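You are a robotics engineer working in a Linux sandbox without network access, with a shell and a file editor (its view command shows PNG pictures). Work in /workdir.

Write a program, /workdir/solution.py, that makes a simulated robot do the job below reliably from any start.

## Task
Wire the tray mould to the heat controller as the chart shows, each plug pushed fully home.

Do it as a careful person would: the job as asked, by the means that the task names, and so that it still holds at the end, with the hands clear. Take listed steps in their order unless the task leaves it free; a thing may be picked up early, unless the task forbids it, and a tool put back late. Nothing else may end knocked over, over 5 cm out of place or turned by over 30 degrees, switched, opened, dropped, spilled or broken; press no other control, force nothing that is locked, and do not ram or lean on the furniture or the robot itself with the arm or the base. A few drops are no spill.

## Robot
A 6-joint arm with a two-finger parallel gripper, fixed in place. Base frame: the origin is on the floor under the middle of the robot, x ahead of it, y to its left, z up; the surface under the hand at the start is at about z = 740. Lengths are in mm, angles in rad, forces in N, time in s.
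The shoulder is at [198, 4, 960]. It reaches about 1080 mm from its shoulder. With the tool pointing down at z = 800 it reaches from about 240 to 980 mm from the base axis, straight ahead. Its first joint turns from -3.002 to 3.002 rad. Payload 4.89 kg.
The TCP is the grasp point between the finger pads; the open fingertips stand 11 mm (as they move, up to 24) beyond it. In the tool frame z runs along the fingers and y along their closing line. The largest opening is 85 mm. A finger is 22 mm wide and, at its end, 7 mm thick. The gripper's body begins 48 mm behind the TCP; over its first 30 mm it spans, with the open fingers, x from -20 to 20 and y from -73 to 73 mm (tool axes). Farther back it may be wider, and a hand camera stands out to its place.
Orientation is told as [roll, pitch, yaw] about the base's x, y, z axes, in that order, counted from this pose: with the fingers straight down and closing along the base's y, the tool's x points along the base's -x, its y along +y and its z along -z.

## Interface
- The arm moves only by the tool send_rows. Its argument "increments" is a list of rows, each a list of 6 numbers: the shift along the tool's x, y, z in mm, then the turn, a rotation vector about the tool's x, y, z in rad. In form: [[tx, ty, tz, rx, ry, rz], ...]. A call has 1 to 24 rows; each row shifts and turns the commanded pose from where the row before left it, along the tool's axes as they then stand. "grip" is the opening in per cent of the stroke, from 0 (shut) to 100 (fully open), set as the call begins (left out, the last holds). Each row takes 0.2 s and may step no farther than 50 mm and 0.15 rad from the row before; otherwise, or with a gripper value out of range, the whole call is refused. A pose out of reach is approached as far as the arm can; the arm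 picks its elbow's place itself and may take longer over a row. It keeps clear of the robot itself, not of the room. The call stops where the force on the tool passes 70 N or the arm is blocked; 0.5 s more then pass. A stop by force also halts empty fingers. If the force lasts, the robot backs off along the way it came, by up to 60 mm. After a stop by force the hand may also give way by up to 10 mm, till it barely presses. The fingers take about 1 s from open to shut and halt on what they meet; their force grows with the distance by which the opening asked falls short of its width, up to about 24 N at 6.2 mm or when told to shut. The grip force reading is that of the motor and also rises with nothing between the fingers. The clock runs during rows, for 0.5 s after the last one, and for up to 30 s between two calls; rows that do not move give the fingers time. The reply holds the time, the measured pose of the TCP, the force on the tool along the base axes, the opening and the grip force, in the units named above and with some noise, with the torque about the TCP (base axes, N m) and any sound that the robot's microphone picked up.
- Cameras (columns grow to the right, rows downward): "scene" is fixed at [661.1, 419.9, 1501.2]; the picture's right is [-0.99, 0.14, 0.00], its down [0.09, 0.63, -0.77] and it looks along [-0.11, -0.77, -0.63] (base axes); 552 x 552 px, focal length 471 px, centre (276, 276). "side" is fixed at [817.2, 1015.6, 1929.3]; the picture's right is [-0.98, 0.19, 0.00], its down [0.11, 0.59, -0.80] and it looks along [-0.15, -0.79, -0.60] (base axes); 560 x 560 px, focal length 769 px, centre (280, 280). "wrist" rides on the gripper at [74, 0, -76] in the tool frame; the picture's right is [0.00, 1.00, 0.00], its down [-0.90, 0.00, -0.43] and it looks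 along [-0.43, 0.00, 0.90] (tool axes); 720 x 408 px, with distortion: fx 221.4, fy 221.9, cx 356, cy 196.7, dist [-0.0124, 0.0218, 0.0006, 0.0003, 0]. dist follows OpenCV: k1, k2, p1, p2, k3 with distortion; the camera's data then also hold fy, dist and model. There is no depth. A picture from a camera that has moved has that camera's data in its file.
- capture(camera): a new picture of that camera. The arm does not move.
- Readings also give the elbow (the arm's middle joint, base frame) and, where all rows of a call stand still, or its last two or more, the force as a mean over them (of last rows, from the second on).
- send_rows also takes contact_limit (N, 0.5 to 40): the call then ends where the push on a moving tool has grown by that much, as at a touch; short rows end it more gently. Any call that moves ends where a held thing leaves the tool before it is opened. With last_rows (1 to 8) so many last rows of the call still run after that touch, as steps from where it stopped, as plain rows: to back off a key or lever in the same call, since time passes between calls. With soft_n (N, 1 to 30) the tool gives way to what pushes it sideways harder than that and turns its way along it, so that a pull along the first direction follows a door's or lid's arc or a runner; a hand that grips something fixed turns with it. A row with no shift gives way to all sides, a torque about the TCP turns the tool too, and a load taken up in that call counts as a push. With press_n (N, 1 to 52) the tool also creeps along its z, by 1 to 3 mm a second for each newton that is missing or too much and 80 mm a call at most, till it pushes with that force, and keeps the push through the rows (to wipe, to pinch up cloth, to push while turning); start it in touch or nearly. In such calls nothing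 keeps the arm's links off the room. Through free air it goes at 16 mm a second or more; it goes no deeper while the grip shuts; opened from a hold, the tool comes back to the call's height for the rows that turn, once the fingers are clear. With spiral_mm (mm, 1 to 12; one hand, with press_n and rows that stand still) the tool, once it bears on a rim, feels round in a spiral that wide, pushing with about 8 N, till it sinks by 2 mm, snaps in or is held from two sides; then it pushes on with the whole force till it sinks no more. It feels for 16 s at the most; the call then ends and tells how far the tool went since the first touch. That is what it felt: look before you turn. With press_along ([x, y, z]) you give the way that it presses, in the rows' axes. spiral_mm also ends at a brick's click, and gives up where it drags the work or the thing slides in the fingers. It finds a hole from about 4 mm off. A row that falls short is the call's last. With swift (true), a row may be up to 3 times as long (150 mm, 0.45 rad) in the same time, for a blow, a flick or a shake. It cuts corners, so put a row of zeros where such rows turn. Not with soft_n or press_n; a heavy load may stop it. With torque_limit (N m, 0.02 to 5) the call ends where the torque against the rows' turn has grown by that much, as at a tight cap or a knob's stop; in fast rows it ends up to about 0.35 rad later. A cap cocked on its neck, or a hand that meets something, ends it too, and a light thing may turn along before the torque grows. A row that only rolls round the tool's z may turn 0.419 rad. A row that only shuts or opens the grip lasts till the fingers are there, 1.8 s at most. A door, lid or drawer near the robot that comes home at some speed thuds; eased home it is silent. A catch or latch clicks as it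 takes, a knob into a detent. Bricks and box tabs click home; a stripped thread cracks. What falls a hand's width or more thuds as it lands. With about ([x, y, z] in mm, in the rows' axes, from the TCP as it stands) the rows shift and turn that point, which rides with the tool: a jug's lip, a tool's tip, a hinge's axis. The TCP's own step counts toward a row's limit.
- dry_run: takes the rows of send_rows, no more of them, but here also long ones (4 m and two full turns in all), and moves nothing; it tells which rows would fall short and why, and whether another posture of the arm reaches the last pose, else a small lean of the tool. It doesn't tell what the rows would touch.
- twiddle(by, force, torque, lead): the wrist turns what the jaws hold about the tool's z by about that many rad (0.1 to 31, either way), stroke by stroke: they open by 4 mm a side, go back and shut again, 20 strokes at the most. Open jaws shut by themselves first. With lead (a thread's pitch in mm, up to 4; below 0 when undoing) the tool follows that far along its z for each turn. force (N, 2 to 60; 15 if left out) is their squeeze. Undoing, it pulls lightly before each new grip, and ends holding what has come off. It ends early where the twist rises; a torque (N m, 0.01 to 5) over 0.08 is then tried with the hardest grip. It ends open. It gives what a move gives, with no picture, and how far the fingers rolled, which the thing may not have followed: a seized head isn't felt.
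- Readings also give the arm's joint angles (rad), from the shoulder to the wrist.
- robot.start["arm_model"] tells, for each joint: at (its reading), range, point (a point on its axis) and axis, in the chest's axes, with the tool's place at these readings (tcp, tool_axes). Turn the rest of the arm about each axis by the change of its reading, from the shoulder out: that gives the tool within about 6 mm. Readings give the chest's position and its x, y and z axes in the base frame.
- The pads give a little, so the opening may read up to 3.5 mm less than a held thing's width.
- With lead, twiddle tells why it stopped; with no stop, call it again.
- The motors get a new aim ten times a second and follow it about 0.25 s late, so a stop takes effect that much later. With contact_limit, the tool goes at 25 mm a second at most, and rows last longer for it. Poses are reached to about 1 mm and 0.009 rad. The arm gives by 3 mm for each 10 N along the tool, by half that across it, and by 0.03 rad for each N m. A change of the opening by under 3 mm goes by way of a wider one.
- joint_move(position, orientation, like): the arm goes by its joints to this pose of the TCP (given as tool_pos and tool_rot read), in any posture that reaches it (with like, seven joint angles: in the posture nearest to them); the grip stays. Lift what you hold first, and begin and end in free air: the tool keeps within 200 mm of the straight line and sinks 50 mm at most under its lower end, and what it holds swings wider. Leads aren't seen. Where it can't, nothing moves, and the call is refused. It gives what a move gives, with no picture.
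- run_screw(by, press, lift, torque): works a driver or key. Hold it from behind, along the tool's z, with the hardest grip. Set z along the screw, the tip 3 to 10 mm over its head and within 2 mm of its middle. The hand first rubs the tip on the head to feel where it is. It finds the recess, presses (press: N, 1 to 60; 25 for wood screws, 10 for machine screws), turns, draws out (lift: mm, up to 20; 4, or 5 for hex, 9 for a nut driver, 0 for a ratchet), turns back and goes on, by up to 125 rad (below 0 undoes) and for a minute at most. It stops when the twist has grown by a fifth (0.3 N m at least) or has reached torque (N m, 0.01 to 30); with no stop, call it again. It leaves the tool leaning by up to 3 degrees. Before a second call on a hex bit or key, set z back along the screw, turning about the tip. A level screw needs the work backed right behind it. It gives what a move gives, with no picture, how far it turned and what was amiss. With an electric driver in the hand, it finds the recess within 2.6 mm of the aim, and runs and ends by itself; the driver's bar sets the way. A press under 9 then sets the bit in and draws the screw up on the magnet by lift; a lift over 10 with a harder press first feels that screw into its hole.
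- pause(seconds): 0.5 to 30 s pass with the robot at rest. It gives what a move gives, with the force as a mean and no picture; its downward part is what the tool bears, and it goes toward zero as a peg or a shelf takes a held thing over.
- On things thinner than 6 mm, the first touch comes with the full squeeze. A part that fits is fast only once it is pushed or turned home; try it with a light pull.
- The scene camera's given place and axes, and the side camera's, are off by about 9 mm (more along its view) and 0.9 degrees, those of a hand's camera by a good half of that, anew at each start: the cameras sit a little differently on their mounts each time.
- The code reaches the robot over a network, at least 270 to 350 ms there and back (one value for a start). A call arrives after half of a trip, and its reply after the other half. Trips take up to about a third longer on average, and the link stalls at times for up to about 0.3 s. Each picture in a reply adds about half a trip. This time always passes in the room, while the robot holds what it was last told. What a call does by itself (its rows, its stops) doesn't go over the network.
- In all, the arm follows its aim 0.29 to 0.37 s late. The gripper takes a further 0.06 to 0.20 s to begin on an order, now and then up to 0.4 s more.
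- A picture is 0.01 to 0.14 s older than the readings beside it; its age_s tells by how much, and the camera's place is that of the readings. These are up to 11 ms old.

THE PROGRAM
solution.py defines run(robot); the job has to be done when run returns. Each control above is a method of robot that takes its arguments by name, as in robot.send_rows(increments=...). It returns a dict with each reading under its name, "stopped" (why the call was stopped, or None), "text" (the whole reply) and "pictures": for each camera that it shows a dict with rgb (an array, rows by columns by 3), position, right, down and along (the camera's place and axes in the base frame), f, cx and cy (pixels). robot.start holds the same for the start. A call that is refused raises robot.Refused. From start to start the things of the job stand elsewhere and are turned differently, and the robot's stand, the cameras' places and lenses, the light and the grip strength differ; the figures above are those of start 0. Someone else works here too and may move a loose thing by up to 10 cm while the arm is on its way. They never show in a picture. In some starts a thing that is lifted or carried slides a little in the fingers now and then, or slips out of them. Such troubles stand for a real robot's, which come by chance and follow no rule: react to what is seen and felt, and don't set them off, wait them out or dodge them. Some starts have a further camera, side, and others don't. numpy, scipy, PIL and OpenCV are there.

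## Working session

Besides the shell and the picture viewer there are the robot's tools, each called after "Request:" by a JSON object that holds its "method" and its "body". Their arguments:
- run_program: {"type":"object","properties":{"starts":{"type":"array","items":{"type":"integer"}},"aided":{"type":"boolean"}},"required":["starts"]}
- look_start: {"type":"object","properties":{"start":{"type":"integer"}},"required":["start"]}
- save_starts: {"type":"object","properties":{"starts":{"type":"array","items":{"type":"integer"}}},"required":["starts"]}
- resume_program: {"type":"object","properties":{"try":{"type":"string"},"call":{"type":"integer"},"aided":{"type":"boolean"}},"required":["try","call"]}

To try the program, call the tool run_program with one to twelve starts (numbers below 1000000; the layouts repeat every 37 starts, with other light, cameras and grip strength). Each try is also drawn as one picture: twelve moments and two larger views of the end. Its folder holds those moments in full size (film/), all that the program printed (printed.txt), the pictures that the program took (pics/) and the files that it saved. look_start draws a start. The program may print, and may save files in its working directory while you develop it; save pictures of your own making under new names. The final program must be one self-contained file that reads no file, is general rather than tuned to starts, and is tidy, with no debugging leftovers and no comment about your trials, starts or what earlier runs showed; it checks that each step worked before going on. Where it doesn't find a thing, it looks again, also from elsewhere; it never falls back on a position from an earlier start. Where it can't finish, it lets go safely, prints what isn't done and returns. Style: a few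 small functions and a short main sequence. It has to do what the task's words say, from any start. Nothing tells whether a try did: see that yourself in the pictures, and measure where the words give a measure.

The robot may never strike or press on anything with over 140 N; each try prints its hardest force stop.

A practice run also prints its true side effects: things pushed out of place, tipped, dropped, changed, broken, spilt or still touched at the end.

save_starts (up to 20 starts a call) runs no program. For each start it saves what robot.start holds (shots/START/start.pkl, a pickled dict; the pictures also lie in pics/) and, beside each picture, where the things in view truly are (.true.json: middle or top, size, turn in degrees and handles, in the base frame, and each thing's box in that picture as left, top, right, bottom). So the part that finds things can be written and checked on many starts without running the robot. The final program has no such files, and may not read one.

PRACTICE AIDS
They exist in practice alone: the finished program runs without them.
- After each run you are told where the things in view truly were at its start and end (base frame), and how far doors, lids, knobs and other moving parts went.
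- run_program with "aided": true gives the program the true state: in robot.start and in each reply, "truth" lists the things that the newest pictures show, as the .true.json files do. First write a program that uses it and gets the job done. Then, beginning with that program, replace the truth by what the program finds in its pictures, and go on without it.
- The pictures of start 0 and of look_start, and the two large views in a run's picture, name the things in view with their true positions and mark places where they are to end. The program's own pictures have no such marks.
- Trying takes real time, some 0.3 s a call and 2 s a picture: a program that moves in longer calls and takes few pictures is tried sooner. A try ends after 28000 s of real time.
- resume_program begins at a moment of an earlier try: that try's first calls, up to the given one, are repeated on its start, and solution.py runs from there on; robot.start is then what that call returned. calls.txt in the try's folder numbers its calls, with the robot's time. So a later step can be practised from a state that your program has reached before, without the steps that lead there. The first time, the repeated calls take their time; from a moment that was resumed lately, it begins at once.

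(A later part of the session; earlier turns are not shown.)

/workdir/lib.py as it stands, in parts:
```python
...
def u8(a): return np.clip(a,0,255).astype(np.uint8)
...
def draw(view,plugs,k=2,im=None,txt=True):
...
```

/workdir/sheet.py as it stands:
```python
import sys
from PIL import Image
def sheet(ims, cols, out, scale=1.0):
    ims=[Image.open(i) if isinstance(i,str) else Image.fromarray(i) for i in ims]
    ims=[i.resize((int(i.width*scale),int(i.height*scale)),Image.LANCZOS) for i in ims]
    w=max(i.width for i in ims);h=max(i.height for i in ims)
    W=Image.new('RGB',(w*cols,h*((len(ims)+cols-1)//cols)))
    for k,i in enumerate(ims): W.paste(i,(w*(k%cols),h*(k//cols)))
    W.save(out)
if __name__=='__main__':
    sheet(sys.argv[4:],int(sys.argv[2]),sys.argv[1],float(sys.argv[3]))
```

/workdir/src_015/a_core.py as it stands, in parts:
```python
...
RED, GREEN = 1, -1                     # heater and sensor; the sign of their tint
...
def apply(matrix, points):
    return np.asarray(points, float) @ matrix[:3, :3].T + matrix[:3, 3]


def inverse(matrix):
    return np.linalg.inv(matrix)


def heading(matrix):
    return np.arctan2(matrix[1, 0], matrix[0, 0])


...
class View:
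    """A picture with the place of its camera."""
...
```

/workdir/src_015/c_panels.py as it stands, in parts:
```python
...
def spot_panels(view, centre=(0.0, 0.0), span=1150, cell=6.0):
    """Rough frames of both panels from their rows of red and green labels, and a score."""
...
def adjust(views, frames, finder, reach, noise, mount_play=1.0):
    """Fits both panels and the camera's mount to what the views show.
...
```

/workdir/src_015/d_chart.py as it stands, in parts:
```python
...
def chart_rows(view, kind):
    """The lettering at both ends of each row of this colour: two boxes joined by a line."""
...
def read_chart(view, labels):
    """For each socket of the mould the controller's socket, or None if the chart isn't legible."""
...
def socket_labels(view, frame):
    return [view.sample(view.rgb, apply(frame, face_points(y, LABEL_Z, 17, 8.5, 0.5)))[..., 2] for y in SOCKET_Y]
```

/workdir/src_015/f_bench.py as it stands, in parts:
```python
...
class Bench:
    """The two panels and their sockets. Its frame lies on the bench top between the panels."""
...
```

Request:
{"method": "run_program", "body": {"starts": [108,110,74,75,76,77,78,79,80,81,82,83], "aided": false}}

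```text
start 108: the program ran to its end; ended at 957 s after 498 calls; force stops 0; side effects: none; picture: runs/016_start108/film.png
truly, at the start (base frame, mm): heater lead middle [491.0, -358.0, 744.0]; heater plug middle [694.0, -174.0, 749.0], turned -48.0 degrees; heater plug middle [287.0, -542.0, 749.0], turned 132.0 degrees; sensor lead middle [487.0, -497.0, 743.0]; sensor plug middle [653.0, -281.0, 746.0], turned -44.0 degrees; sensor plug middle [320.0, -714.0, 746.0], turned 143.0 degrees; heater lead middle [525.0, -413.0, 745.0]; heater plug middle [739.0, -243.0, 749.0], turned -45.0 degrees; heater plug middle [315.0, -588.0, 749.0], turned 129.0 degrees; sensor lead middle [689.0, -408.0, 743.0]; sensor plug middle [924.0, -269.0, 746.0], turned -55.0 degrees; sensor plug middle [461.0, -556.0, 746.0], turned 129.0 degrees; heater lead middle [587.0, -478.0, 745.0]; heater plug middle [781.0, -284.0, 749.0], turned -45.0 degrees; heater plug middle [382.0, -661.0, 749.0], turned 127.0 degrees; sensor lead middle [635.0, -504.0, 744.0]
truly, at the end (base frame, mm): heater lead middle [569.0, -424.0, 760.0]; heater plug middle [714.0, -480.0, 782.0], turned -135.0 degrees; heater plug middle [624.0, -570.0, 781.0], turned -135.0 degrees; sensor lead middle [504.0, -499.0, 758.0]; sensor plug middle [683.0, -511.0, 782.0], turned -135.0 degrees; sensor plug middle [530.0, -663.0, 782.0], turned -135.0 degrees; heater lead middle [601.0, -382.0, 752.0]; heater plug middle [787.0, -204.0, 749.0], turned -56.0 degrees; heater plug middle [593.0, -602.0, 782.0], turned -135.0 degrees; sensor lead middle [599.0, -487.0, 764.0]; sensor plug middle [807.0, -386.0, 782.0], turned -135.0 degrees; sensor plug middle [499.0, -694.0, 782.0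], turned -135.0 degrees; heater lead middle [580.0, -439.0, 758.0]; heater plug middle [777.0, -418.0, 782.0], turned -135.0 degrees; heater plug middle [562.0, -633.0, 782.0], turned -135.0 degrees; sensor lead middle [513.0, -406.0, 732.0]
Looking again, since not all plugs are to be seen.
Looking again, since not all plugs are to be seen.
Looking again, since not all plugs are to be seen.
Looking again, since not all plugs are to be seen.
Looking again, since not all plugs are to be seen.
Looking again, since not all plugs are to be seen.
Looking again, since not all plugs are to be seen.
Looking again, since not all plugs are to be seen.
The wiring is not done: not all plugs are to be seen; sockets still empty: H1, SC.

start 110: the program ran to its end; ended at 771 s after 415 calls; force stops 0; side effects: none; picture: runs/016_start110/film.png
truly, at the start (base frame, mm): heater lead middle [582.0, -326.0, 744.0]; heater plug middle [772.0, -128.0, 749.0], turned -44.0 degrees; heater plug middle [391.0, -523.0, 749.0], turned 136.0 degrees; sensor lead middle [645.0, -352.0, 743.0]; sensor plug middle [838.0, -158.0, 746.0], turned -45.0 degrees; sensor plug middle [452.0, -547.0, 746.0], turned 135.0 degrees; heater lead middle [644.0, -406.0, 744.0]; heater plug middle [838.0, -212.0, 749.0], turned -45.0 degrees; heater plug middle [450.0, -601.0, 749.0], turned 135.0 degrees; sensor lead middle [688.0, -416.0, 744.0]; sensor plug middle [882.0, -224.0, 746.0], turned -45.0 degrees; sensor plug middle [495.0, -610.0, 746.0], turned 138.0 degrees; heater lead middle [716.0, -502.0, 744.0]; heater plug middle [922.0, -321.0, 749.0], turned -46.0 degrees; heater plug middle [509.0, -684.0, 749.0], turned 131.0 degrees; sensor lead middle [601.0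, -525.0, 743.0]
truly, at the end (base frame, mm): heater lead middle [671.0, -393.0, 759.0]; heater plug middle [821.0, -444.0, 782.0], turned -135.0 degrees; heater plug middle [730.0, -535.0, 782.0], turned -135.0 degrees; sensor lead middle [621.0, -451.0, 758.0]; sensor plug middle [789.0, -475.0, 782.0], turned -135.0 degrees; sensor plug middle [637.0, -628.0, 782.0], turned -135.0 degrees; heater lead middle [740.0, -364.0, 758.0]; heater plug middle [945.0, -320.0, 782.0], turned -135.0 degrees; heater plug middle [699.0, -566.0, 782.0], turned -135.0 degrees; sensor lead middle [703.0, -447.0, 762.0]; sensor plug middle [914.0, -351.0, 782.0], turned -135.0 degrees; sensor plug middle [605.0, -659.0, 782.0], turned -135.0 degrees; heater lead middle [686.0, -433.0, 758.0]; heater plug middle [883.0, -382.0, 782.0], turned -135.0 degrees; heater plug middle [668.0, -597.0, 782.0], turned -135.0 degrees; sensor lead middle [644.0, -488.0, 756.0]
All six leads are wired as the chart shows.

start 74: the program ran to its end; ended at 834 s after 460 calls; force stops 0; side effects: none; picture: runs/016_start74/film.png
truly, at the start (base frame, mm): heater lead middle [422.0, -222.0, 744.0]; heater plug middle [610.0, -23.0, 749.0], turned -43.0 degrees; heater plug middle [233.0, -422.0, 749.0], turned 137.0 degrees; sensor lead middle [458.0, -257.0, 744.0]; sensor plug middle [651.0, -62.0, 746.0], turned -45.0 degrees; sensor plug middle [265.0, -451.0, 746.0], turned 133.0 degrees; heater lead middle [478.0, -325.0, 744.0]; heater plug middle [662.0, -123.0, 749.0], turned -49.0 degrees; heater plug middle [295.0, -531.0, 749.0], turned 138.0 degrees; sensor lead middle [386.0, -370.0, 744.0]; sensor plug middle [645.0, -285.0, 747.0], turned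 -74.0 degrees; sensor plug middle [158.0, -509.0, 746.0], turned 135.0 degrees; heater lead middle [458.0, -419.0, 744.0]; heater plug middle [648.0, -221.0, 749.0], turned -44.0 degrees; heater plug middle [268.0, -617.0, 749.0], turned 136.0 degrees; sensor lead middle [582.0, -371.0, 743.0]
truly, at the end (base frame, mm): heater lead middle [562.0, -257.0, 765.0]; heater plug middle [768.0, -214.0, 782.0], turned -135.0 degrees; heater plug middle [522.0, -460.0, 782.0], turned -135.0 degrees; sensor lead middle [440.0, -348.0, 760.0]; sensor plug middle [612.0, -369.0, 782.0], turned -135.0 degrees; sensor plug middle [459.0, -522.0, 782.0], turned -135.0 degrees; heater lead middle [497.0, -289.0, 758.0]; heater plug middle [644.0, -338.0, 782.0], turned -135.0 degrees; heater plug middle [553.0, -429.0, 782.0], turned -135.0 degrees; sensor lead middle [465.0, -373.0, 765.0]; sensor plug middle [675.0, -307.0, 782.0], turned -135.0 degrees; sensor plug middle [397.0, -584.0, 782.0], turned -135.0 degrees; heater lead middle [507.0, -300.0, 758.0]; heater plug middle [706.0, -276.0, 782.0], turned -135.0 degrees; heater plug middle [491.0, -491.0, 782.0], turned -135.0 degrees; sensor lead middle [532.0, -347.0, 757.0]
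All six leads are wired as the chart shows.

start 75: the program ran to its end; ended at 77 s after 46 calls; force stops 0; side effects: none; picture: runs/016_start75/film.png
truly, at the start (base frame, mm): heater lead middle [556.0, -220.0, 745.0]; heater plug middle [763.0, -44.0, 749.0], turned -45.0 degrees; heater plug middle [345.0, -391.0, 749.0], turned 135.0 degrees; sensor lead middle [498.0, -300.0, 743.0]; sensor plug middle [707.0, -126.0, 747.0], turned -57.0 degrees; sensor plug middle [327.0, -512.0, 746.0], turned 147.0 degrees; heater lead middle [412.0, -347.0, 744.0]; heater plug middle [599.0, -146.0, 749.0], turned -45.0 degrees; heater plug middle [232.0, -554.0, 749.0], turned 142.0 degrees; sensor lead middle [658.0, -356.0, 743.0]; sensor plug middle [848.0, -159.0, 746.0], turned -42.0 degrees; sensor plug middle [474.0, -560.0, 750.0], turned 139.0 degrees; heater lead middle [492.0, -384.0, 744.0]; heater plug middle [679.0, -184.0, 749.0], turned -43.0 degrees; heater plug middle [304.0, -585.0, 749.0], turned 137.0 degrees; sensor lead middle [613.0, -423.0, 744.0]
truly, at the end (base frame, mm): heater lead middle [556.0, -220.0, 745.0]; heater plug middle [763.0, -44.0, 749.0], turned -45.0 degrees; heater plug middle [345.0, -391.0, 749.0], turned 135.0 degrees; sensor lead middle [498.0, -300.0, 743.0]; sensor plug middle [707.0, -126.0, 747.0], turned -57.0 degrees; sensor plug middle [327.0, -512.0, 746.0], turned 147.0 degrees; heater lead middle [412.0, -347.0, 744.0]; heater plug middle [599.0, -146.0, 749.0], turned -45.0 degrees; heater plug middle [232.0, -554.0, 749.0], turned 142.0 degrees; sensor lead middle [658.0, -356.0, 743.0]; sensor plug middle [848.0, -159.0, 746.0], turned -42.0 degrees; sensor plug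 middle [474.0, -560.0, 750.0], turned 139.0 degrees; heater lead middle [492.0, -384.0, 744.0]; heater plug middle [679.0, -184.0, 749.0], turned -43.0 degrees; heater plug middle [304.0, -585.0, 749.0], turned 137.0 degrees; sensor lead middle [613.0, -423.0, 744.0]
The wiring is not done: the chart could not be read.

start 76: the program ran to its end; ended at 835 s after 431 calls; force stops 0; side effects: none; picture: runs/016_start76/film.png
truly, at the start (base frame, mm): heater lead middle [540.0, 32.0, 744.0]; heater plug middle [541.0, 306.0, 749.0], turned 0.0 degrees; heater plug middle [539.0, -243.0, 749.0], turned 180.0 degrees; sensor lead middle [609.0, 247.0, 743.0]; sensor plug middle [628.0, 520.0, 746.0], turned -4.0 degrees; sensor plug middle [590.0, -26.0, 746.0], turned 176.0 degrees; heater lead middle [645.0, 119.0, 744.0]; heater plug middle [649.0, 393.0, 749.0], turned -1.0 degrees; heater plug middle [640.0, -156.0, 749.0], turned 179.0 degrees; sensor lead middle [682.0, 192.0, 743.0]; sensor plug middle [682.0, 466.0, 746.0], turned 0.0 degrees; sensor plug middle [682.0, -82.0, 746.0], turned -180.0 degrees; heater lead middle [762.0, 51.0, 744.0]; heater plug middle [736.0, 324.0, 749.0], turned 5.0 degrees; heater plug middle [785.0, -222.0, 749.0], turned -177.0 degrees; sensor lead middle [767.0, 254.0, 744.0]
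truly, at the end (base frame, mm): heater lead middle [652.0, 200.0, 760.0]; heater plug middle [794.0, 266.0, 783.0], turned -90.0 degrees; heater plug middle [794.0, 138.0, 782.0], turned -90.0 degrees; sensor lead middle [658.0, 106.0, 760.0]; sensor plug middle [794.0, 222.0, 782.0], turned -90.0 degrees; sensor plug middle [794.0, 6.0, 782.0], turned -90.0 degrees; heater lead middle [680.0, 265.0, 760.0]; heater plug middle [794.0, 442.0, 782.0], turned -90.0 degrees; heater plug middle [794.0, 94.0, 782.0], turned -90.0 degrees; sensor lead middle [694.0, 115.0, 762.0]; sensor plug middle [794.0, 310.0, 782.0], turned -90.0 degrees; sensor plug middle [794.0, -82.0, 782.0], turned -90.0 degrees; heater lead middle [674.0, 191.0, 757.0]; heater plug middle [794.0, 354.0, 782.0], turned -90.0 degrees; heater plug middle [794.0, 50.0, 782.0], turned -90.0 degrees; sensor lead middle [717.0, 179.0, 767.0]
All six leads are wired as the chart shows.

start 77: the program ran to its end; ended at 856 s after 466 calls; force stops 0; side effects: none; picture: runs/016_start77/film.png
truly, at the start (base frame, mm): heater lead middle [486.0, -244.0, 744.0]; heater plug middle [684.0, -54.0, 749.0], turned -46.0 degrees; heater plug middle [289.0, -435.0, 749.0], turned 134.0 degrees; sensor lead middle [463.0, -345.0, 743.0]; sensor plug middle [638.0, -134.0, 746.0], turned -39.0 degrees; sensor plug middle [289.0, -557.0, 746.0], turned 143.0 degrees; heater lead middle [558.0, -284.0, 744.0]; heater plug middle [749.0, -87.0, 749.0], turned -43.0 degrees; heater plug middle [371.0, -484.0, 749.0], turned 139.0 degrees; sensor lead middle [583.0, -311.0, 743.0]; sensor plug middle [776.0, -118.0, 746.0], turned -45.0 degrees; sensor plug middle [389.0, -505.0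, 746.0], turned 135.0 degrees; heater lead middle [601.0, -356.0, 744.0]; heater plug middle [791.0, -158.0, 749.0], turned -44.0 degrees; heater plug middle [411.0, -554.0, 749.0], turned 136.0 degrees; sensor lead middle [642.0, -382.0, 743.0]
truly, at the end (base frame, mm): heater lead middle [566.0, -285.0, 759.0]; heater plug middle [714.0, -338.0, 782.0], turned -135.0 degrees; heater plug middle [624.0, -429.0, 782.0], turned -135.0 degrees; sensor lead middle [508.0, -351.0, 758.0]; sensor plug middle [683.0, -369.0, 782.0], turned -135.0 degrees; sensor plug middle [530.0, -522.0, 782.0], turned -136.0 degrees; heater lead middle [580.0, -297.0, 758.0]; heater plug middle [777.0, -276.0, 782.0], turned -135.0 degrees; heater plug middle [562.0, -491.0, 782.0], turned -135.0 degrees; sensor lead middle [551.0, -370.0, 758.0]; sensor plug middle [745.0, -307.0, 782.0], turned -135.0 degrees; sensor plug middle [468.0, -584.0, 782.0], turned -135.0 degrees; heater lead middle [634.0, -274.0, 759.0]; heater plug middle [839.0, -214.0, 782.0], turned -135.0 degrees; heater plug middle [593.0, -460.0, 782.0], turned -135.0 degrees; sensor lead middle [603.0, -348.0, 756.0]
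Looking again, since a plug slipped from the fingers.
Looking again, since a plug slipped from the fingers.
Looking again, since a plug slipped from the fingers.
Looking again, since a plug slipped from the fingers.
All six leads are wired as the chart shows.

start 78: the program ran to its end; ended at 713 s after 389 calls; force stops 0; side effects: none; picture: runs/016_start78/film.png
truly, at the start (base frame, mm): heater lead middle [476.0, -367.0, 744.0]; heater plug middle [674.0, -177.0, 749.0], turned -46.0 degrees; heater plug middle [277.0, -556.0, 749.0], turned 134.0 degrees; sensor lead middle [563.0, -362.0, 743.0]; sensor plug middle [757.0, -168.0, 746.0], turned -45.0 degrees; sensor plug middle [369.0, -556.0, 746.0], turned 135.0 degrees; heater lead middle [576.0, -421.0, 744.0]; heater plug middle [761.0, -218.0, 749.0], turned -42.0 degrees; heater plug middle [389.0, -622.0, 749.0], turned 137.0 degrees; sensor lead middle [543.0, -503.0, 743.0]; sensor plug middle [740.0, -312.0, 746.0], turned -47.0 degrees; sensor plug middle [340.0, -684.0, 746.0], turned 121.0 degrees; heater lead middle [631.0, -448.0, 744.0]; heater plug middle [826.0, -255.0, 749.0], turned -45.0 degrees; heater plug middle [436.0, -641.0, 749.0], turned 135.0 degrees; sensor lead middle [675.0, -487.0, 743.0]
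truly, at the end (base frame, mm): heater lead middle [600.0, -393.0, 760.0]; heater plug middle [750.0, -444.0, 783.0], turned -135.0 degrees; heater plug middle [659.0, -535.0, 782.0], turned -135.0 degrees; sensor lead middle [546.0, -454.0, 758.0]; sensor plug middle [718.0, -475.0, 782.0], turned -135.0 degrees; sensor plug middle [566.0, -628.0, 782.0], turned -135.0 degrees; heater lead middle [670.0, -364.0, 758.0]; heater plug middle [874.0, -320.0, 782.0], turned -135.0 degrees; heater plug middle [628.0, -566.0, 782.0], turned -135.0 degrees; sensor lead middle [576.0, -476.0, 758.0]; sensor plug middle [781.0, -413.0, 782.0], turned -135.0 degrees; sensor plug middle [503.0, -690.0, 782.0], turned -135.0 degrees; heater lead middle [617.0, -419.0, 758.0]; heater plug middle [812.0, -382.0, 782.0], turned -135.0 degrees; heater plug middle [597.0, -597.0, 782.0], turned -135.0 degrees; sensor lead middle [639.0, -454.0, 756.0]
All six leads are wired as the chart shows.

start 79: the program ran to its end; ended at 811 s after 416 calls; force stops 0; side effects: none; picture: runs/016_start79/film.png
truly, at the start (base frame, mm): heater lead middle [600.0, -215.0, 744.0]; heater plug middle [809.0, -36.0, 749.0], turned -49.0 degrees; heater plug middle [393.0, -395.0, 749.0], turned 131.0 degrees; sensor lead middle [704.0, -202.0, 743.0]; sensor plug middle [922.0, -37.0, 746.0], turned -53.0 degrees; sensor plug middle [486.0, -367.0, 746.0], turned 127.0 degrees; heater lead middle [570.0, -343.0, 745.0]; heater plug middle [760.0, -145.0, 749.0], turned -44.0 degrees; heater plug middle [380.0, -541.0, 749.0], turned 136.0 degrees; sensor lead middle [653.0, -311.0, 743.0]; sensor plug middle [847.0, -118.0, 746.0], turned -45.0 degrees;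 sensor plug middle [460.0, -505.0, 746.0], turned 135.0 degrees; heater lead middle [688.0, -380.0, 744.0]; heater plug middle [898.0, -204.0, 749.0], turned -50.0 degrees; heater plug middle [477.0, -556.0, 749.0], turned 130.0 degrees; sensor lead middle [772.0, -347.0, 743.0]
truly, at the end (base frame, mm): heater lead middle [626.0, -303.0, 759.0]; heater plug middle [785.0, -338.0, 782.0], turned -135.0 degrees; heater plug middle [695.0, -429.0, 782.0], turned -135.0 degrees; sensor lead middle [624.0, -330.0, 762.0]; sensor plug middle [754.0, -369.0, 782.0], turned -135.0 degrees; sensor plug middle [601.0, -522.0, 782.0], turned -135.0 degrees; heater lead middle [702.0, -261.0, 760.0]; heater plug middle [910.0, -214.0, 782.0], turned -135.0 degrees; heater plug middle [664.0, -460.0, 782.0], turned -135.0 degrees; sensor lead middle [620.0, -378.0, 755.0]; sensor plug middle [816.0, -307.0, 782.0], turned -135.0 degrees; sensor plug middle [539.0, -584.0, 782.0], turned -135.0 degrees; heater lead middle [648.0, -327.0, 758.0]; heater plug middle [847.0, -276.0, 782.0], turned -135.0 degrees; heater plug middle [632.0, -491.0, 782.0], turned -135.0 degrees; sensor lead middle [677.0, -344.0, 759.0]
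All six leads are wired as the chart shows.

start 80: the program ran to its end; ended at 869 s after 463 calls; force stops 0; side effects: none; picture: runs/016_start80/film.png
truly, at the start (base frame, mm): heater lead middle [524.0, -341.0, 744.0]; heater plug middle [703.0, -133.0, 749.0], turned -41.0 degrees; heater plug middle [346.0, -549.0, 749.0], turned 139.0 degrees; sensor lead middle [614.0, -311.0, 743.0]; sensor plug middle [813.0, -122.0, 746.0], turned -47.0 degrees; sensor plug middle [415.0, -499.0, 746.0], turned 133.0 degrees; heater lead middle [568.0, -426.0, 744.0]; heater plug middle [748.0, -219.0, 749.0], turned -41.0 degrees; heater plug middle [388.0, -633.0, 749.0], turned 139.0 degrees; sensor lead middle [699.0, -390.0, 743.0]; sensor plug middle [905.0, -214.0, 746.0], turned -45.0 degrees; sensor plug middle [480.0, -552.0, 746.0], turned 129.0 degrees; heater lead middle [644.0, -479.0, 745.0]; heater plug middle [811.0, -265.0, 749.0], turned -29.0 degrees; heater plug middle [451.0, -672.0, 749.0], turned 139.0 degrees; sensor lead middle [612.0, -555.0, 743.0]
truly, at the end (base frame, mm): heater lead middle [667.0, -363.0, 765.0]; heater plug middle [874.0, -320.0, 782.0], turned -135.0 degrees; heater plug middle [628.0, -566.0, 781.0], turned -135.0 degrees; sensor lead middle [547.0, -454.0, 759.0]; sensor plug middle [718.0, -475.0, 782.0], turned -135.0 degrees; sensor plug middle [565.0, -628.0, 782.0], turned -135.0 degrees; heater lead middle [602.0, -392.0, 758.0]; heater plug middle [750.0, -445.0, 782.0], turned -135.0 degrees; heater plug middle [659.0, -535.0, 782.0], turned -135.0 degrees; sensor lead middle [636.0, -451.0, 762.0]; sensor plug middle [843.0, -351.0, 782.0], turned -135.0 degrees; sensor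 plug middle [534.0, -659.0, 782.0], turned -135.0 degrees; heater lead middle [615.0, -406.0, 759.0]; heater plug middle [812.0, -382.0, 782.0], turned -135.0 degrees; heater plug middle [597.0, -597.0, 782.0], turned -135.0 degrees; sensor lead middle [572.0, -485.0, 755.0]
Looking again, since a plug slipped from the fingers.
Looking again, since a plug slipped from the fingers.
All six leads are wired as the chart shows.

start 81: the program ran to its end; ended at 809 s after 437 calls; force stops 0; side effects: none; picture: runs/016_start81/film.png
truly, at the start (base frame, mm): heater lead middle [331.0, 408.0, 744.0]; heater plug middle [122.0, 585.0, 749.0], turned 50.0 degrees; heater plug middle [541.0, 231.0, 749.0], turned -130.0 degrees; sensor lead middle [256.0, 528.0, 743.0]; sensor plug middle [62.0, 721.0, 746.0], turned 45.0 degrees; sensor plug middle [450.0, 334.0, 746.0], turned -135.0 degrees; heater lead middle [288.0, 584.0, 744.0]; heater plug middle [108.0, 792.0, 749.0], turned 41.0 degrees; heater plug middle [467.0, 377.0, 749.0], turned -139.0 degrees; sensor lead middle [382.0, 504.0, 744.0]; sensor plug middle [184.0, 693.0, 749.0], turned 51.0 degrees; sensor plug middle [571.0, 306.0, 746.0], turned -136.0 degrees; heater lead middle [379.0, 586.0, 744.0]; heater plug middle [186.0, 782.0, 749.0], turned 45.0 degrees; heater plug middle [572.0, 391.0, 749.0], turned -135.0 degrees; sensor lead middle [394.0, 635.0, 743.0]
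truly, at the end (base frame, mm): heater lead middle [287.0, 564.0, 760.0]; heater plug middle [338.0, 715.0, 782.0], turned -45.0 degrees; heater plug middle [429.0, 624.0, 782.0], turned -45.0 degrees; sensor lead middle [348.0, 511.0, 758.0]; sensor plug middle [369.0, 683.0, 782.0], turned -45.0 degrees; sensor plug middle [522.0, 530.0, 782.0], turned -45.0 degrees; heater lead middle [258.0, 634.0, 759.0]; heater plug middle [214.0, 839.0, 782.0], turned -45.0 degrees; heater plug middle [460.0, 593.0, 782.0], turned -45.0 degrees; sensor lead middle [370.0, 547.0, 757.0]; sensor plug middle [307.0, 745.0, 782.0], turned -45.0 degrees; sensor plug middle [584.0, 468.0, 782.0], turned -45.0 degrees; heater lead middle [318.0, 572.0, 758.0]; heater plug middle [276.0, 777.0, 782.0], turned -45.0 degrees; heater plug middle [491.0, 562.0, 782.0], turned -45.0 degrees; sensor lead middle [347.0, 601.0, 761.0]
Looking again, since a plug slipped from the fingers.
Looking again, since a plug slipped from the fingers.
All six leads are wired as the chart shows.

start 82: the program ran to its end; ended at 795 s after 434 calls; force stops 0; side effects: none; picture: runs/016_start82/film.png
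truly, at the start (base frame, mm): heater lead middle [302.0, 469.0, 744.0]; heater plug middle [106.0, 662.0, 749.0], turned 45.0 degrees; heater plug middle [497.0, 276.0, 749.0], turned -135.0 degrees; sensor lead middle [247.0, 593.0, 743.0]; sensor plug middle [46.0, 780.0, 746.0], turned 47.0 degrees; sensor plug middle [438.0, 398.0, 746.0], turned -140.0 degrees; heater lead middle [325.0, 569.0, 744.0]; heater plug middle [128.0, 760.0, 749.0], turned 44.0 degrees; heater plug middle [515.0, 373.0, 749.0], turned -145.0 degrees; sensor lead middle [436.0, 559.0, 743.0]; sensor plug middle [222.0, 724.0, 746.0], turned 42.0 degrees; sensor plug middle [651.0, 392.0, 746.0], turned -136.0 degrees; heater lead middle [417.0, 556.0, 745.0]; heater plug middle [258.0, 774.0, 749.0], turned 46.0 degrees; heater plug middle [591.0, 351.0, 749.0], turned -129.0 degrees; sensor lead middle [430.0, 673.0, 743.0]
truly, at the end (base frame, mm): heater lead middle [322.0, 601.0, 760.0]; heater plug middle [374.0, 750.0, 782.0], turned -45.0 degrees; heater plug middle [464.0, 659.0, 782.0], turned -45.0 degrees; sensor lead middle [383.0, 547.0, 758.0]; sensor plug middle [404.0, 718.0, 782.0], turned -45.0 degrees; sensor plug middle [557.0, 566.0, 782.0], turned -45.0 degrees; heater lead middle [294.0, 669.0, 758.0]; heater plug middle [249.0, 874.0, 782.0], turned -45.0 degrees; heater plug middle [495.0, 628.0, 782.0], turned -45.0 degrees; sensor lead middle [406.0, 585.0, 757.0]; sensor plug middle [342.0, 780.0, 782.0], turned -45.0 degrees; sensor plug middle [620.0, 503.0, 782.0], turned -45.0 degrees; heater lead middle [351.0, 606.0, 757.0]; heater plug middle [311.0, 812.0, 782.0], turned -45.0 degrees; heater plug middle [526.0, 597.0, 782.0], turned -45.0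 degrees; sensor lead middle [382.0, 637.0, 761.0]
Looking again, since a plug slipped from the fingers.
All six leads are wired as the chart shows.

start 83: the program ran to its end; ended at 899 s after 471 calls; force stops 0; side effects: none; picture: runs/016_start83/film.png
truly, at the start (base frame, mm): heater lead middle [450.0, -361.0, 744.0]; heater plug middle [627.0, -151.0, 749.0], turned -40.0 degrees; heater plug middle [273.0, -571.0, 749.0], turned 140.0 degrees; sensor lead middle [572.0, -281.0, 743.0]; sensor plug middle [762.0, -83.0, 746.0], turned -44.0 degrees; sensor plug middle [382.0, -478.0, 746.0], turned 136.0 degrees; heater lead middle [638.0, -322.0, 744.0]; heater plug middle [847.0, -144.0, 749.0], turned -50.0 degrees; heater plug middle [429.0, -500.0, 749.0], turned 130.0 degrees; sensor lead middle [519.0, -473.0, 743.0]; sensor plug middle [719.0, -285.0, 746.0], turned -47.0 degrees; sensor plug middle [327.0, -669.0, 746.0], turned 137.0 degrees; heater lead middle [616.0, -488.0, 745.0]; heater plug middle [776.0, -267.0, 749.0], turned -39.0 degrees; heater plug middle [421.0, -676.0, 749.0], turned 125.0 degrees; sensor lead middle [671.0, -405.0, 743.0]
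truly, at the end (base frame, mm): heater lead middle [563.0, -360.0, 760.0]; heater plug middle [714.0, -409.0, 783.0], turned -135.0 degrees; heater plug middle [624.0, -500.0, 782.0], turned -135.0 degrees; sensor lead middle [514.0, -417.0, 757.0]; sensor plug middle [683.0, -440.0, 782.0], turned -135.0 degrees; sensor plug middle [530.0, -592.0, 782.0], turned -135.0 degrees; heater lead middle [634.0, -328.0, 759.0]; heater plug middle [839.0, -284.0, 783.0], turned -135.0 degrees; heater plug middle [593.0, -531.0, 782.0], turned -135.0 degrees; sensor lead middle [536.0, -445.0, 761.0]; sensor plug middle [745.0, -377.0, 782.0], turned -135.0 degrees; sensor plug middle [468.0, -655.0, 782.0], turned -135.0 degrees; heater lead middle [595.0, -366.0, 756.0]; heater plug middle [777.0, -347.0, 782.0], turned -135.0 degrees; heater plug middle [562.0, -562.0, 782.0], turned -135.0 degrees; sensor lead middle [605.0, -420.0, 756.0]
Looking again, since a plug slid in the fingers.
All six leads are wired as the chart shows.
```

View /workdir/runs/016_start108/film.png

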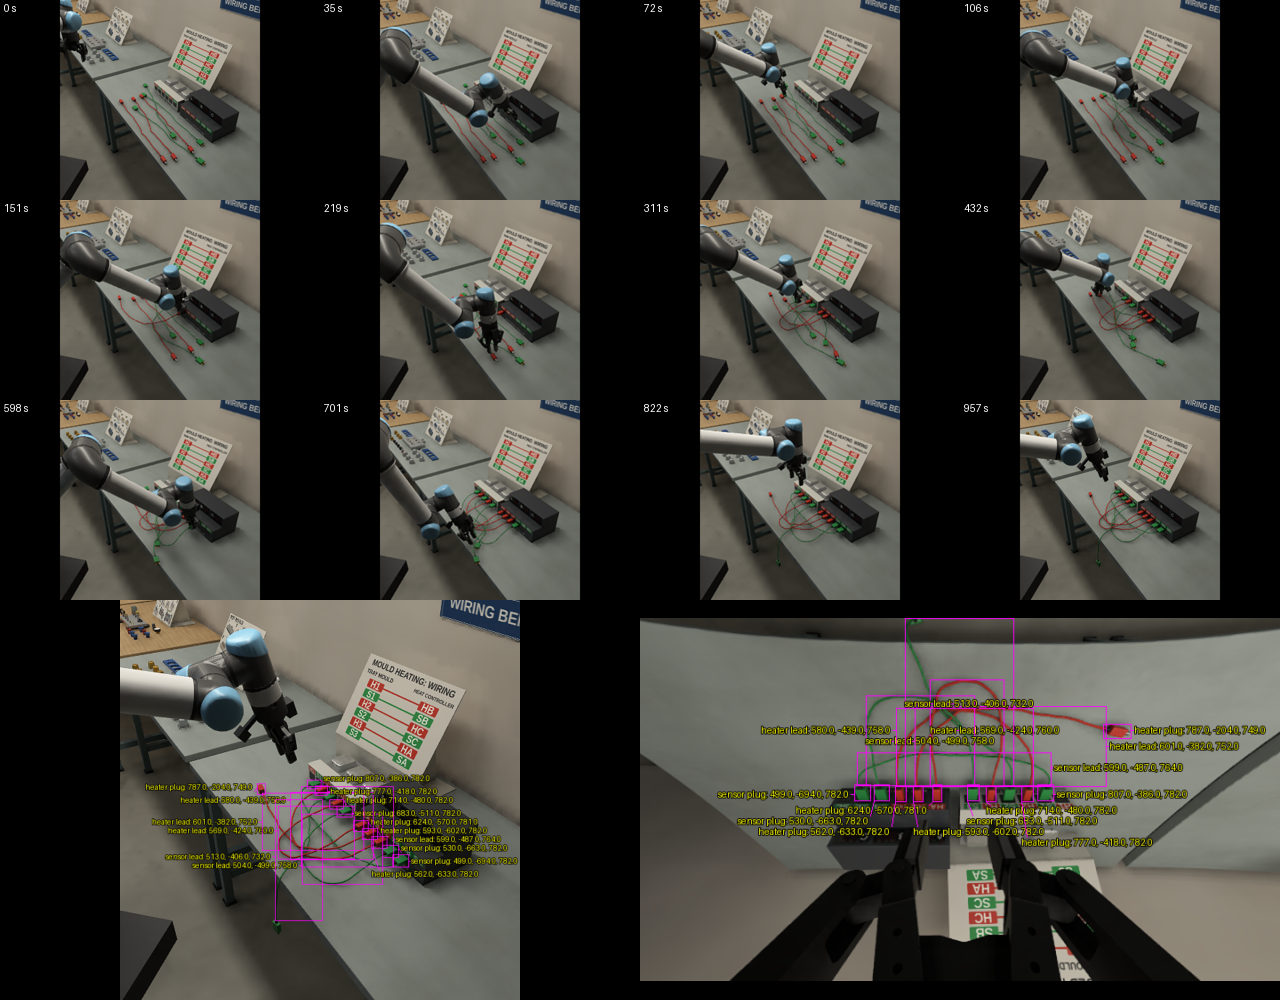

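```bash
cd /workdir; ls runs/016_start75/pics | grep png | tail -9; python sheet.py v/c75.png 2 1 $(ls runs/016_start75/pics/*wrist.png | tail -6); head -5 runs/016_start108/calls.txt | cut -c1-200; ls runs/016_start108/pics | grep -c png
```

```text
037_wrist.png
040_wrist.png
042_wrist.png
045_wrist.png
047_wrist.png
050_wrist.png
052_wrist.png
055_wrist.png
057_wrist.png
1 4.9 s send_rows
2 5.2 s capture
3 7.8 s send_rows
4 8.1 s capture
5 10.4 s send_rows
124
```

View /workdir/v/c75.png

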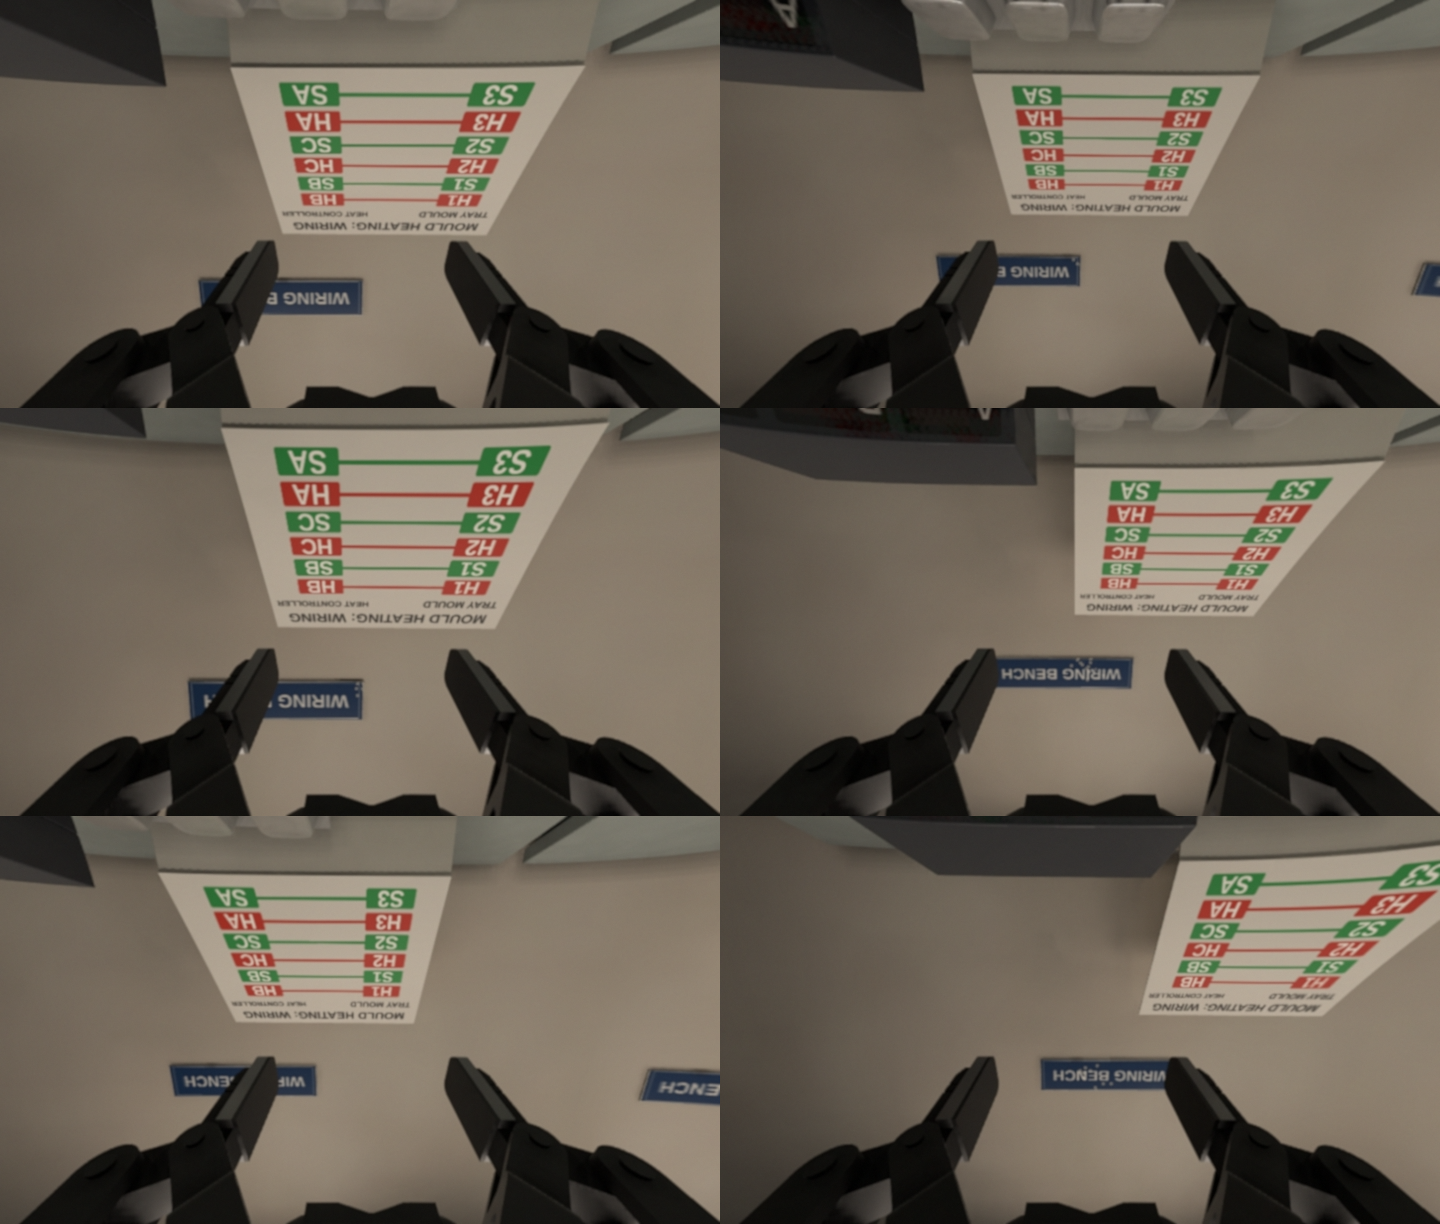

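```bash
cd /workdir && cat >> lib.py <<'E'
class Plain:
    """a run without a log: recalibrated from its pictures"""
    def __init__(s,name):
        s.dir=glob.glob('/workdir/runs/'+name)[-1]; s.name=os.path.basename(s.dir)
        F=sorted(glob.glob(s.dir+'/pics/*.png'),key=lambda f:int(os.path.basename(f).split('_')[0]))
        s.first=[f for f in F if '/000_' in f]; s.F=[f for f in F if '/000_' not in f]
        s.calls=[int(l.split()[0]) for l in open(s.dir+'/calls.txt') if 'capture' in l]
        c='/workdir/v/cal_%s.pkl'%s.name
        if not os.path.exists(c):
            panels=max((spot_panels(View(s.load(f))) for f in s.first),key=lambda g:g[0])[1]
            panels,_,good=adjust([View(s.load(s.F[0]))],panels,find_labels,50,1.5,mount_play=0.01)
            views=[]
            for f in s.F[1:17]:
                v=View(s.load(f))
                if v.given[2,3]>975: break
                views.append(v)
            for a in ((find_labels,30,1.5),(find_labels,8,1.5),(find_rings,4,.3),(find_rings,2,.3)): panels,cor,good=adjust(views,panels,*a)
            pickle.dump((panels,cor,len(views),good),open(c,'wb'))
        s.panels,s.cor,s.nv,s.good=pickle.load(open(c,'rb')); s.bench=Bench(s.panels); s.B=s.bench.frame
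    def load(s,f):
        p=json.load(open(f[:-3]+'json'));p['rgb']=np.array(Image.open(f));return p
    def view(s,i): return View(s.load(s.F[i]),s.cor)
    def eye(s,i): return apply(inverse(s.B),json.load(open(s.F[i][:-3]+'json'))['position'])
    def overs(s): return [i for i in range(s.nv+2,len(s.F)) if s.eye(i)[2]>330 and abs(s.eye(i)[1])<30 and abs(s.eye(i)[0]+228)<15]
E
python - <<'E'
from lib import *
r=Plain('016_start75');print(r.nv,r.good,len(r.F))
for i in range(len(r.F)): print(i,r.eye(i).round(),end='; ')
labels=[socket_labels(r.view(i),p) for i,p in zip((1,9),r.panels)]
ims=[np.hstack(labels[0]+labels[1])]
for i in range(17,23):
    v=r.view(i);print('\n',i,[len(chart_rows(v,k)) for k in (RED,GREEN)]);print(read_chart(v,labels))
v=r.view(17)
sheet([u8(ims[0]),u8(255*(v.tint>.04)),u8(255*(-v.tint>.04)),u8(v.rgb)],2,'v/c75b.png')
E
```

```text
16 [29, 41] 23
0 [-301.   11.  256.]; 1 [-142.  194.  141.]; 2 [-150.  195.  148.]; 3 [-120.  109.  147.]; 4 [-89. 143. 193.]; 5 [-99. 197. 185.]; 6 [-90. 249. 193.]; 7 [-124.  283.  148.]; 8 [-215.  192.  166.]; 9 [-144. -199.  141.]; 10 [-151. -199.  147.]; 11 [-126. -285.  147.]; 12 [ -93. -253.  193.]; 13 [-100. -199.  185.]; 14 [ -90. -147.  193.]; 15 [-123. -112.  147.]; 16 [-216. -199.  167.]; 17 [-89. 149. 208.]; 18 [-156.  149.  203.]; 19 [-71. 148. 263.]; 20 [-156.   -1.  222.]; 21 [-157.  279.  222.]; 22 [-156. -152.  243.]; 
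 17 [3, 3]
chart 1 0 [0.95 0.96 0.49] 0.037532568
None

 18 [3, 3]
chart 1 0 [0.93 0.93 0.48] 0.0003592968
None

 19 [3, 3]
chart 1 0 [0.96 0.97 0.47] 0.06429076
None

 20 [3, 3]
chart 1 0 [0.51 0.92 0.85] 0.022038937
None

 21 [3, 3]
chart 1 0 [0.93 0.55 0.89] 0.0268538
None

 22 [3, 3]
chart 1 0 [0.9  0.9  0.45] 0.2085967
None
```

View /workdir/v/c75b.png

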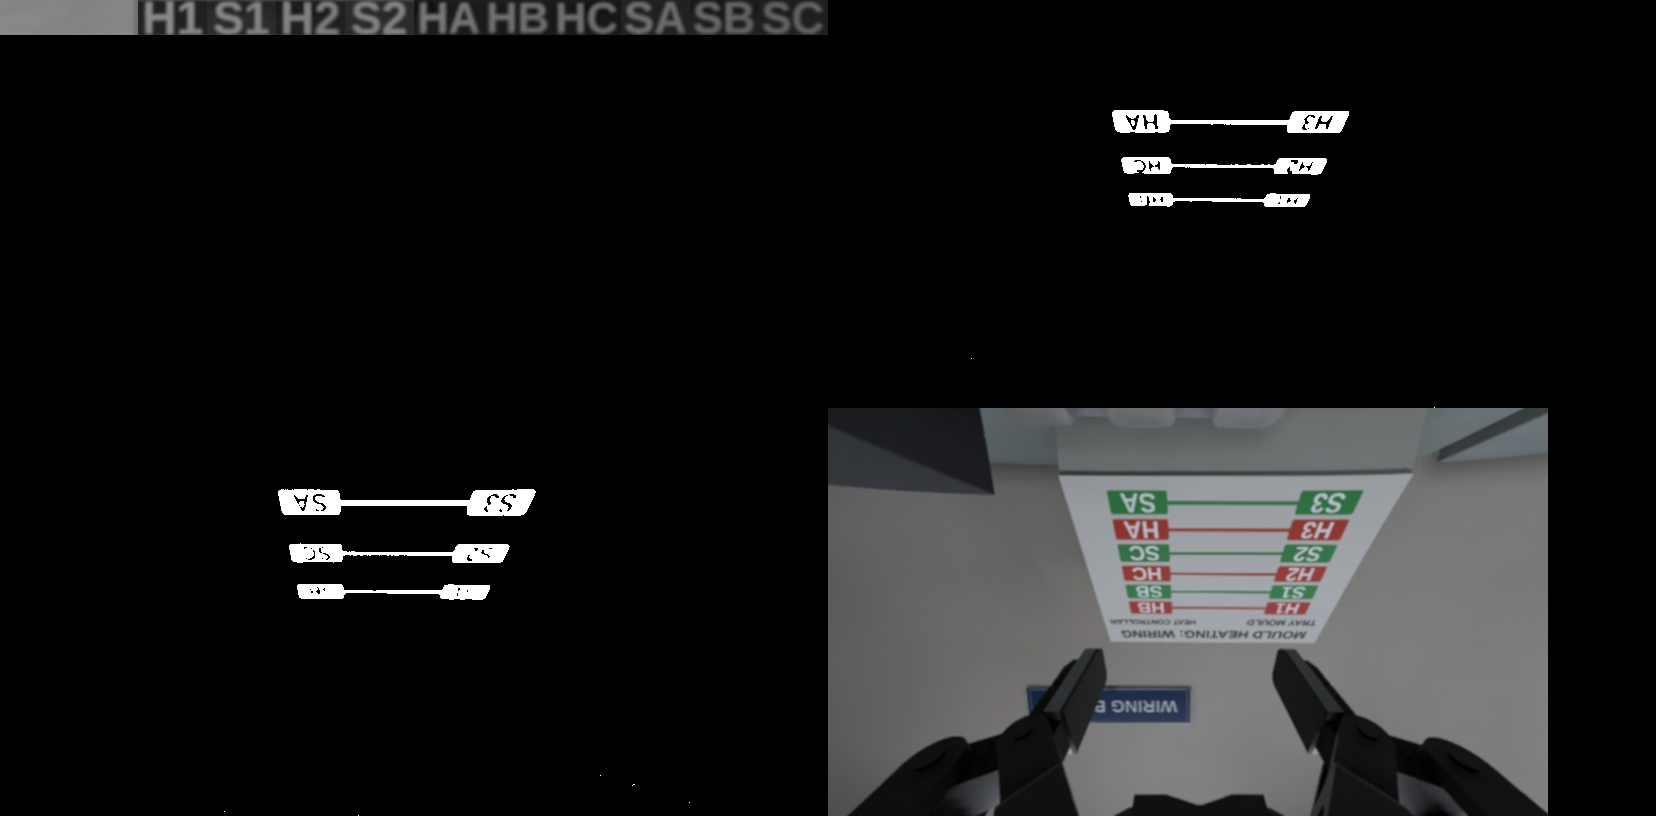

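```bash
cd /workdir && python - <<'E'
from lib import *
r=Plain('016_start75')
C=r.panels[1]
for f in r.first:
    s,P=spot_panels(View(r.load(f)));print(f[-14:],s,P and [(apply(inverse(C),p[:3,3]).round(),np.degrees(heading(inverse(C)@p)).round()) for p in P])
P=max((spot_panels(View(r.load(f))) for f in r.first),key=lambda g:g[0])[1]
v=View(r.load(r.F[0]))
P2,_,good=adjust([v],P,find_labels,50,1.5,mount_play=0.01);print(good,[apply(inverse(C),p[:3,3]).round() for p in P2])
sheet(r.first+[r.F[0]],2,'v/c75c.png')
print([ (d[5:],(inverse(a[0][1])@a[0][0])[:2,3].round()) for d in sorted(glob.glob('runs/01[015]*')) if os.path.exists(d+'/log.pkl') for n,k,a in pickle.load(open(d+'/log.pkl','rb')) if k=='cal'])
E
```

```text
/000_scene.png 0.16148716 [(array([  4., 310.,  -0.]), np.float64(0.0)), (array([10.,  4., -0.]), np.float64(0.0))]
/000_wrist.png 0.2446574 [(array([ 10., 316.,  -0.]), np.float64(0.0)), (array([ 4., -8., -0.]), np.float64(0.0))]
s/000_side.png 0.2744509 [(array([-38., 352.,  -0.]), np.float64(0.0)), (array([-38.,  64.,  -0.]), np.float64(0.0))]
[4, 5] [array([  2., 396.,  -0.]), array([ 1., -5., -0.])]
[('010_start39', array([ -0., 304.])), ('010_start41', array([  0., 304.])), ('010_start43', array([  0., 304.])), ('010_start45', array([ -0., 304.])), ('010_start64', array([  0., 304.])), ('011_start38', array([ -0., 304.])), ('011_start40', array([ -0., 304.])), ('011_start44', array([  0., 304.])), ('011_start46', array([  0., 304.])), ('011_start47', array([  0., 304.])), ('011_start48', array([  0., 304.])), ('011_start50', array([ -0., 304.])), ('011_start51', array([ -0., 304.])), ('011_start53', array([  0., 304.])), ('011_start65', array([ -0., 304.])), ('011_start67', array([  0., 304.])), ('015_start50', array([ -0., 304.])), ('015_start54',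 array([ -0., 304.])), ('015_start56', array([  0., 304.])), ('015_start57', array([  0., 304.])), ('015_start58', array([  0., 304.])), ('015_start60', array([  0., 304.])), ('015_start61', array([  0., 304.])), ('015_start62', array([ -0., 304.])), ('015_start63', array([  0., 304.])), ('015_start66', array([ -0., 304.])), ('015_start69', array([  0., 304.])), ('015_start70', array([ -0., 304.]))]
```

View /workdir/v/c75c.png

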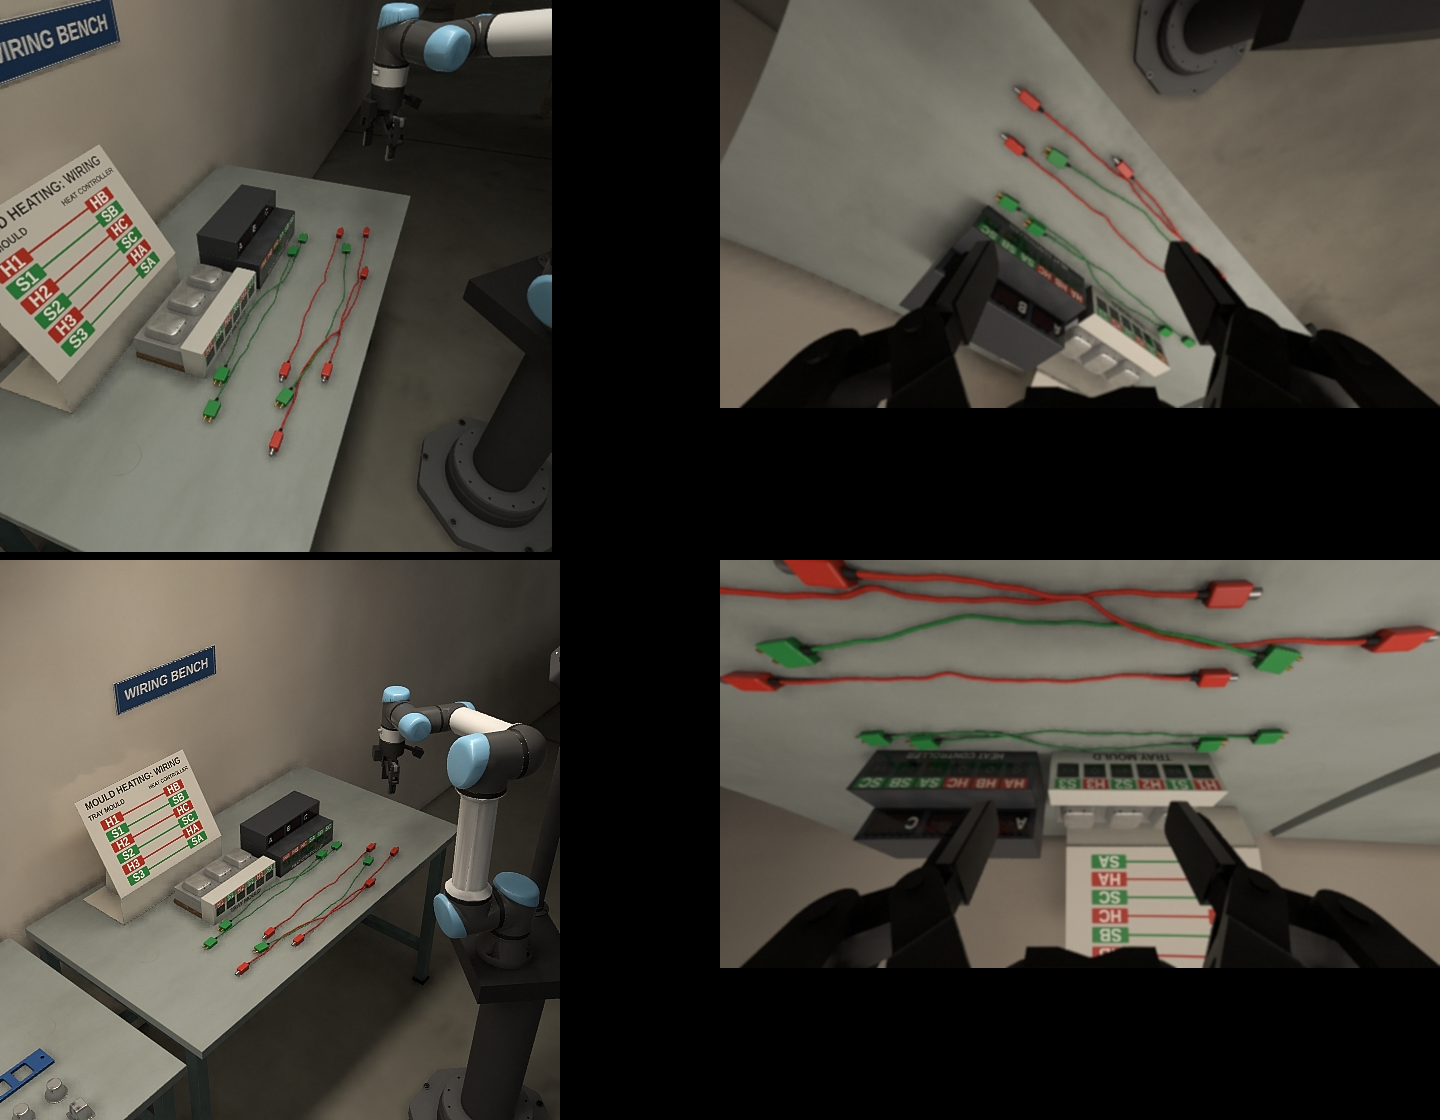

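```bash
cd /workdir && python - <<'E'
from lib import *
r=Plain('016_start108');O=r.overs();print(O,len(r.F),len(r.calls))
ims=[]
for i in O[:18]:
    im=draw(r.view(i),[],1)[0:250,90:630].copy();cv2.putText(im,'%d c%d'%(i,r.calls[i]),(2,14),0,.5,(255,255,0));ims.append(im)
sheet(ims,3,'v/o108.png')
E
```

```text
[18, 22, 26, 30, 34, 37, 41, 44, 48, 52, 56, 60, 63, 67, 70, 74, 77, 81, 86, 91, 96, 101, 106, 111, 116] 121 121
```

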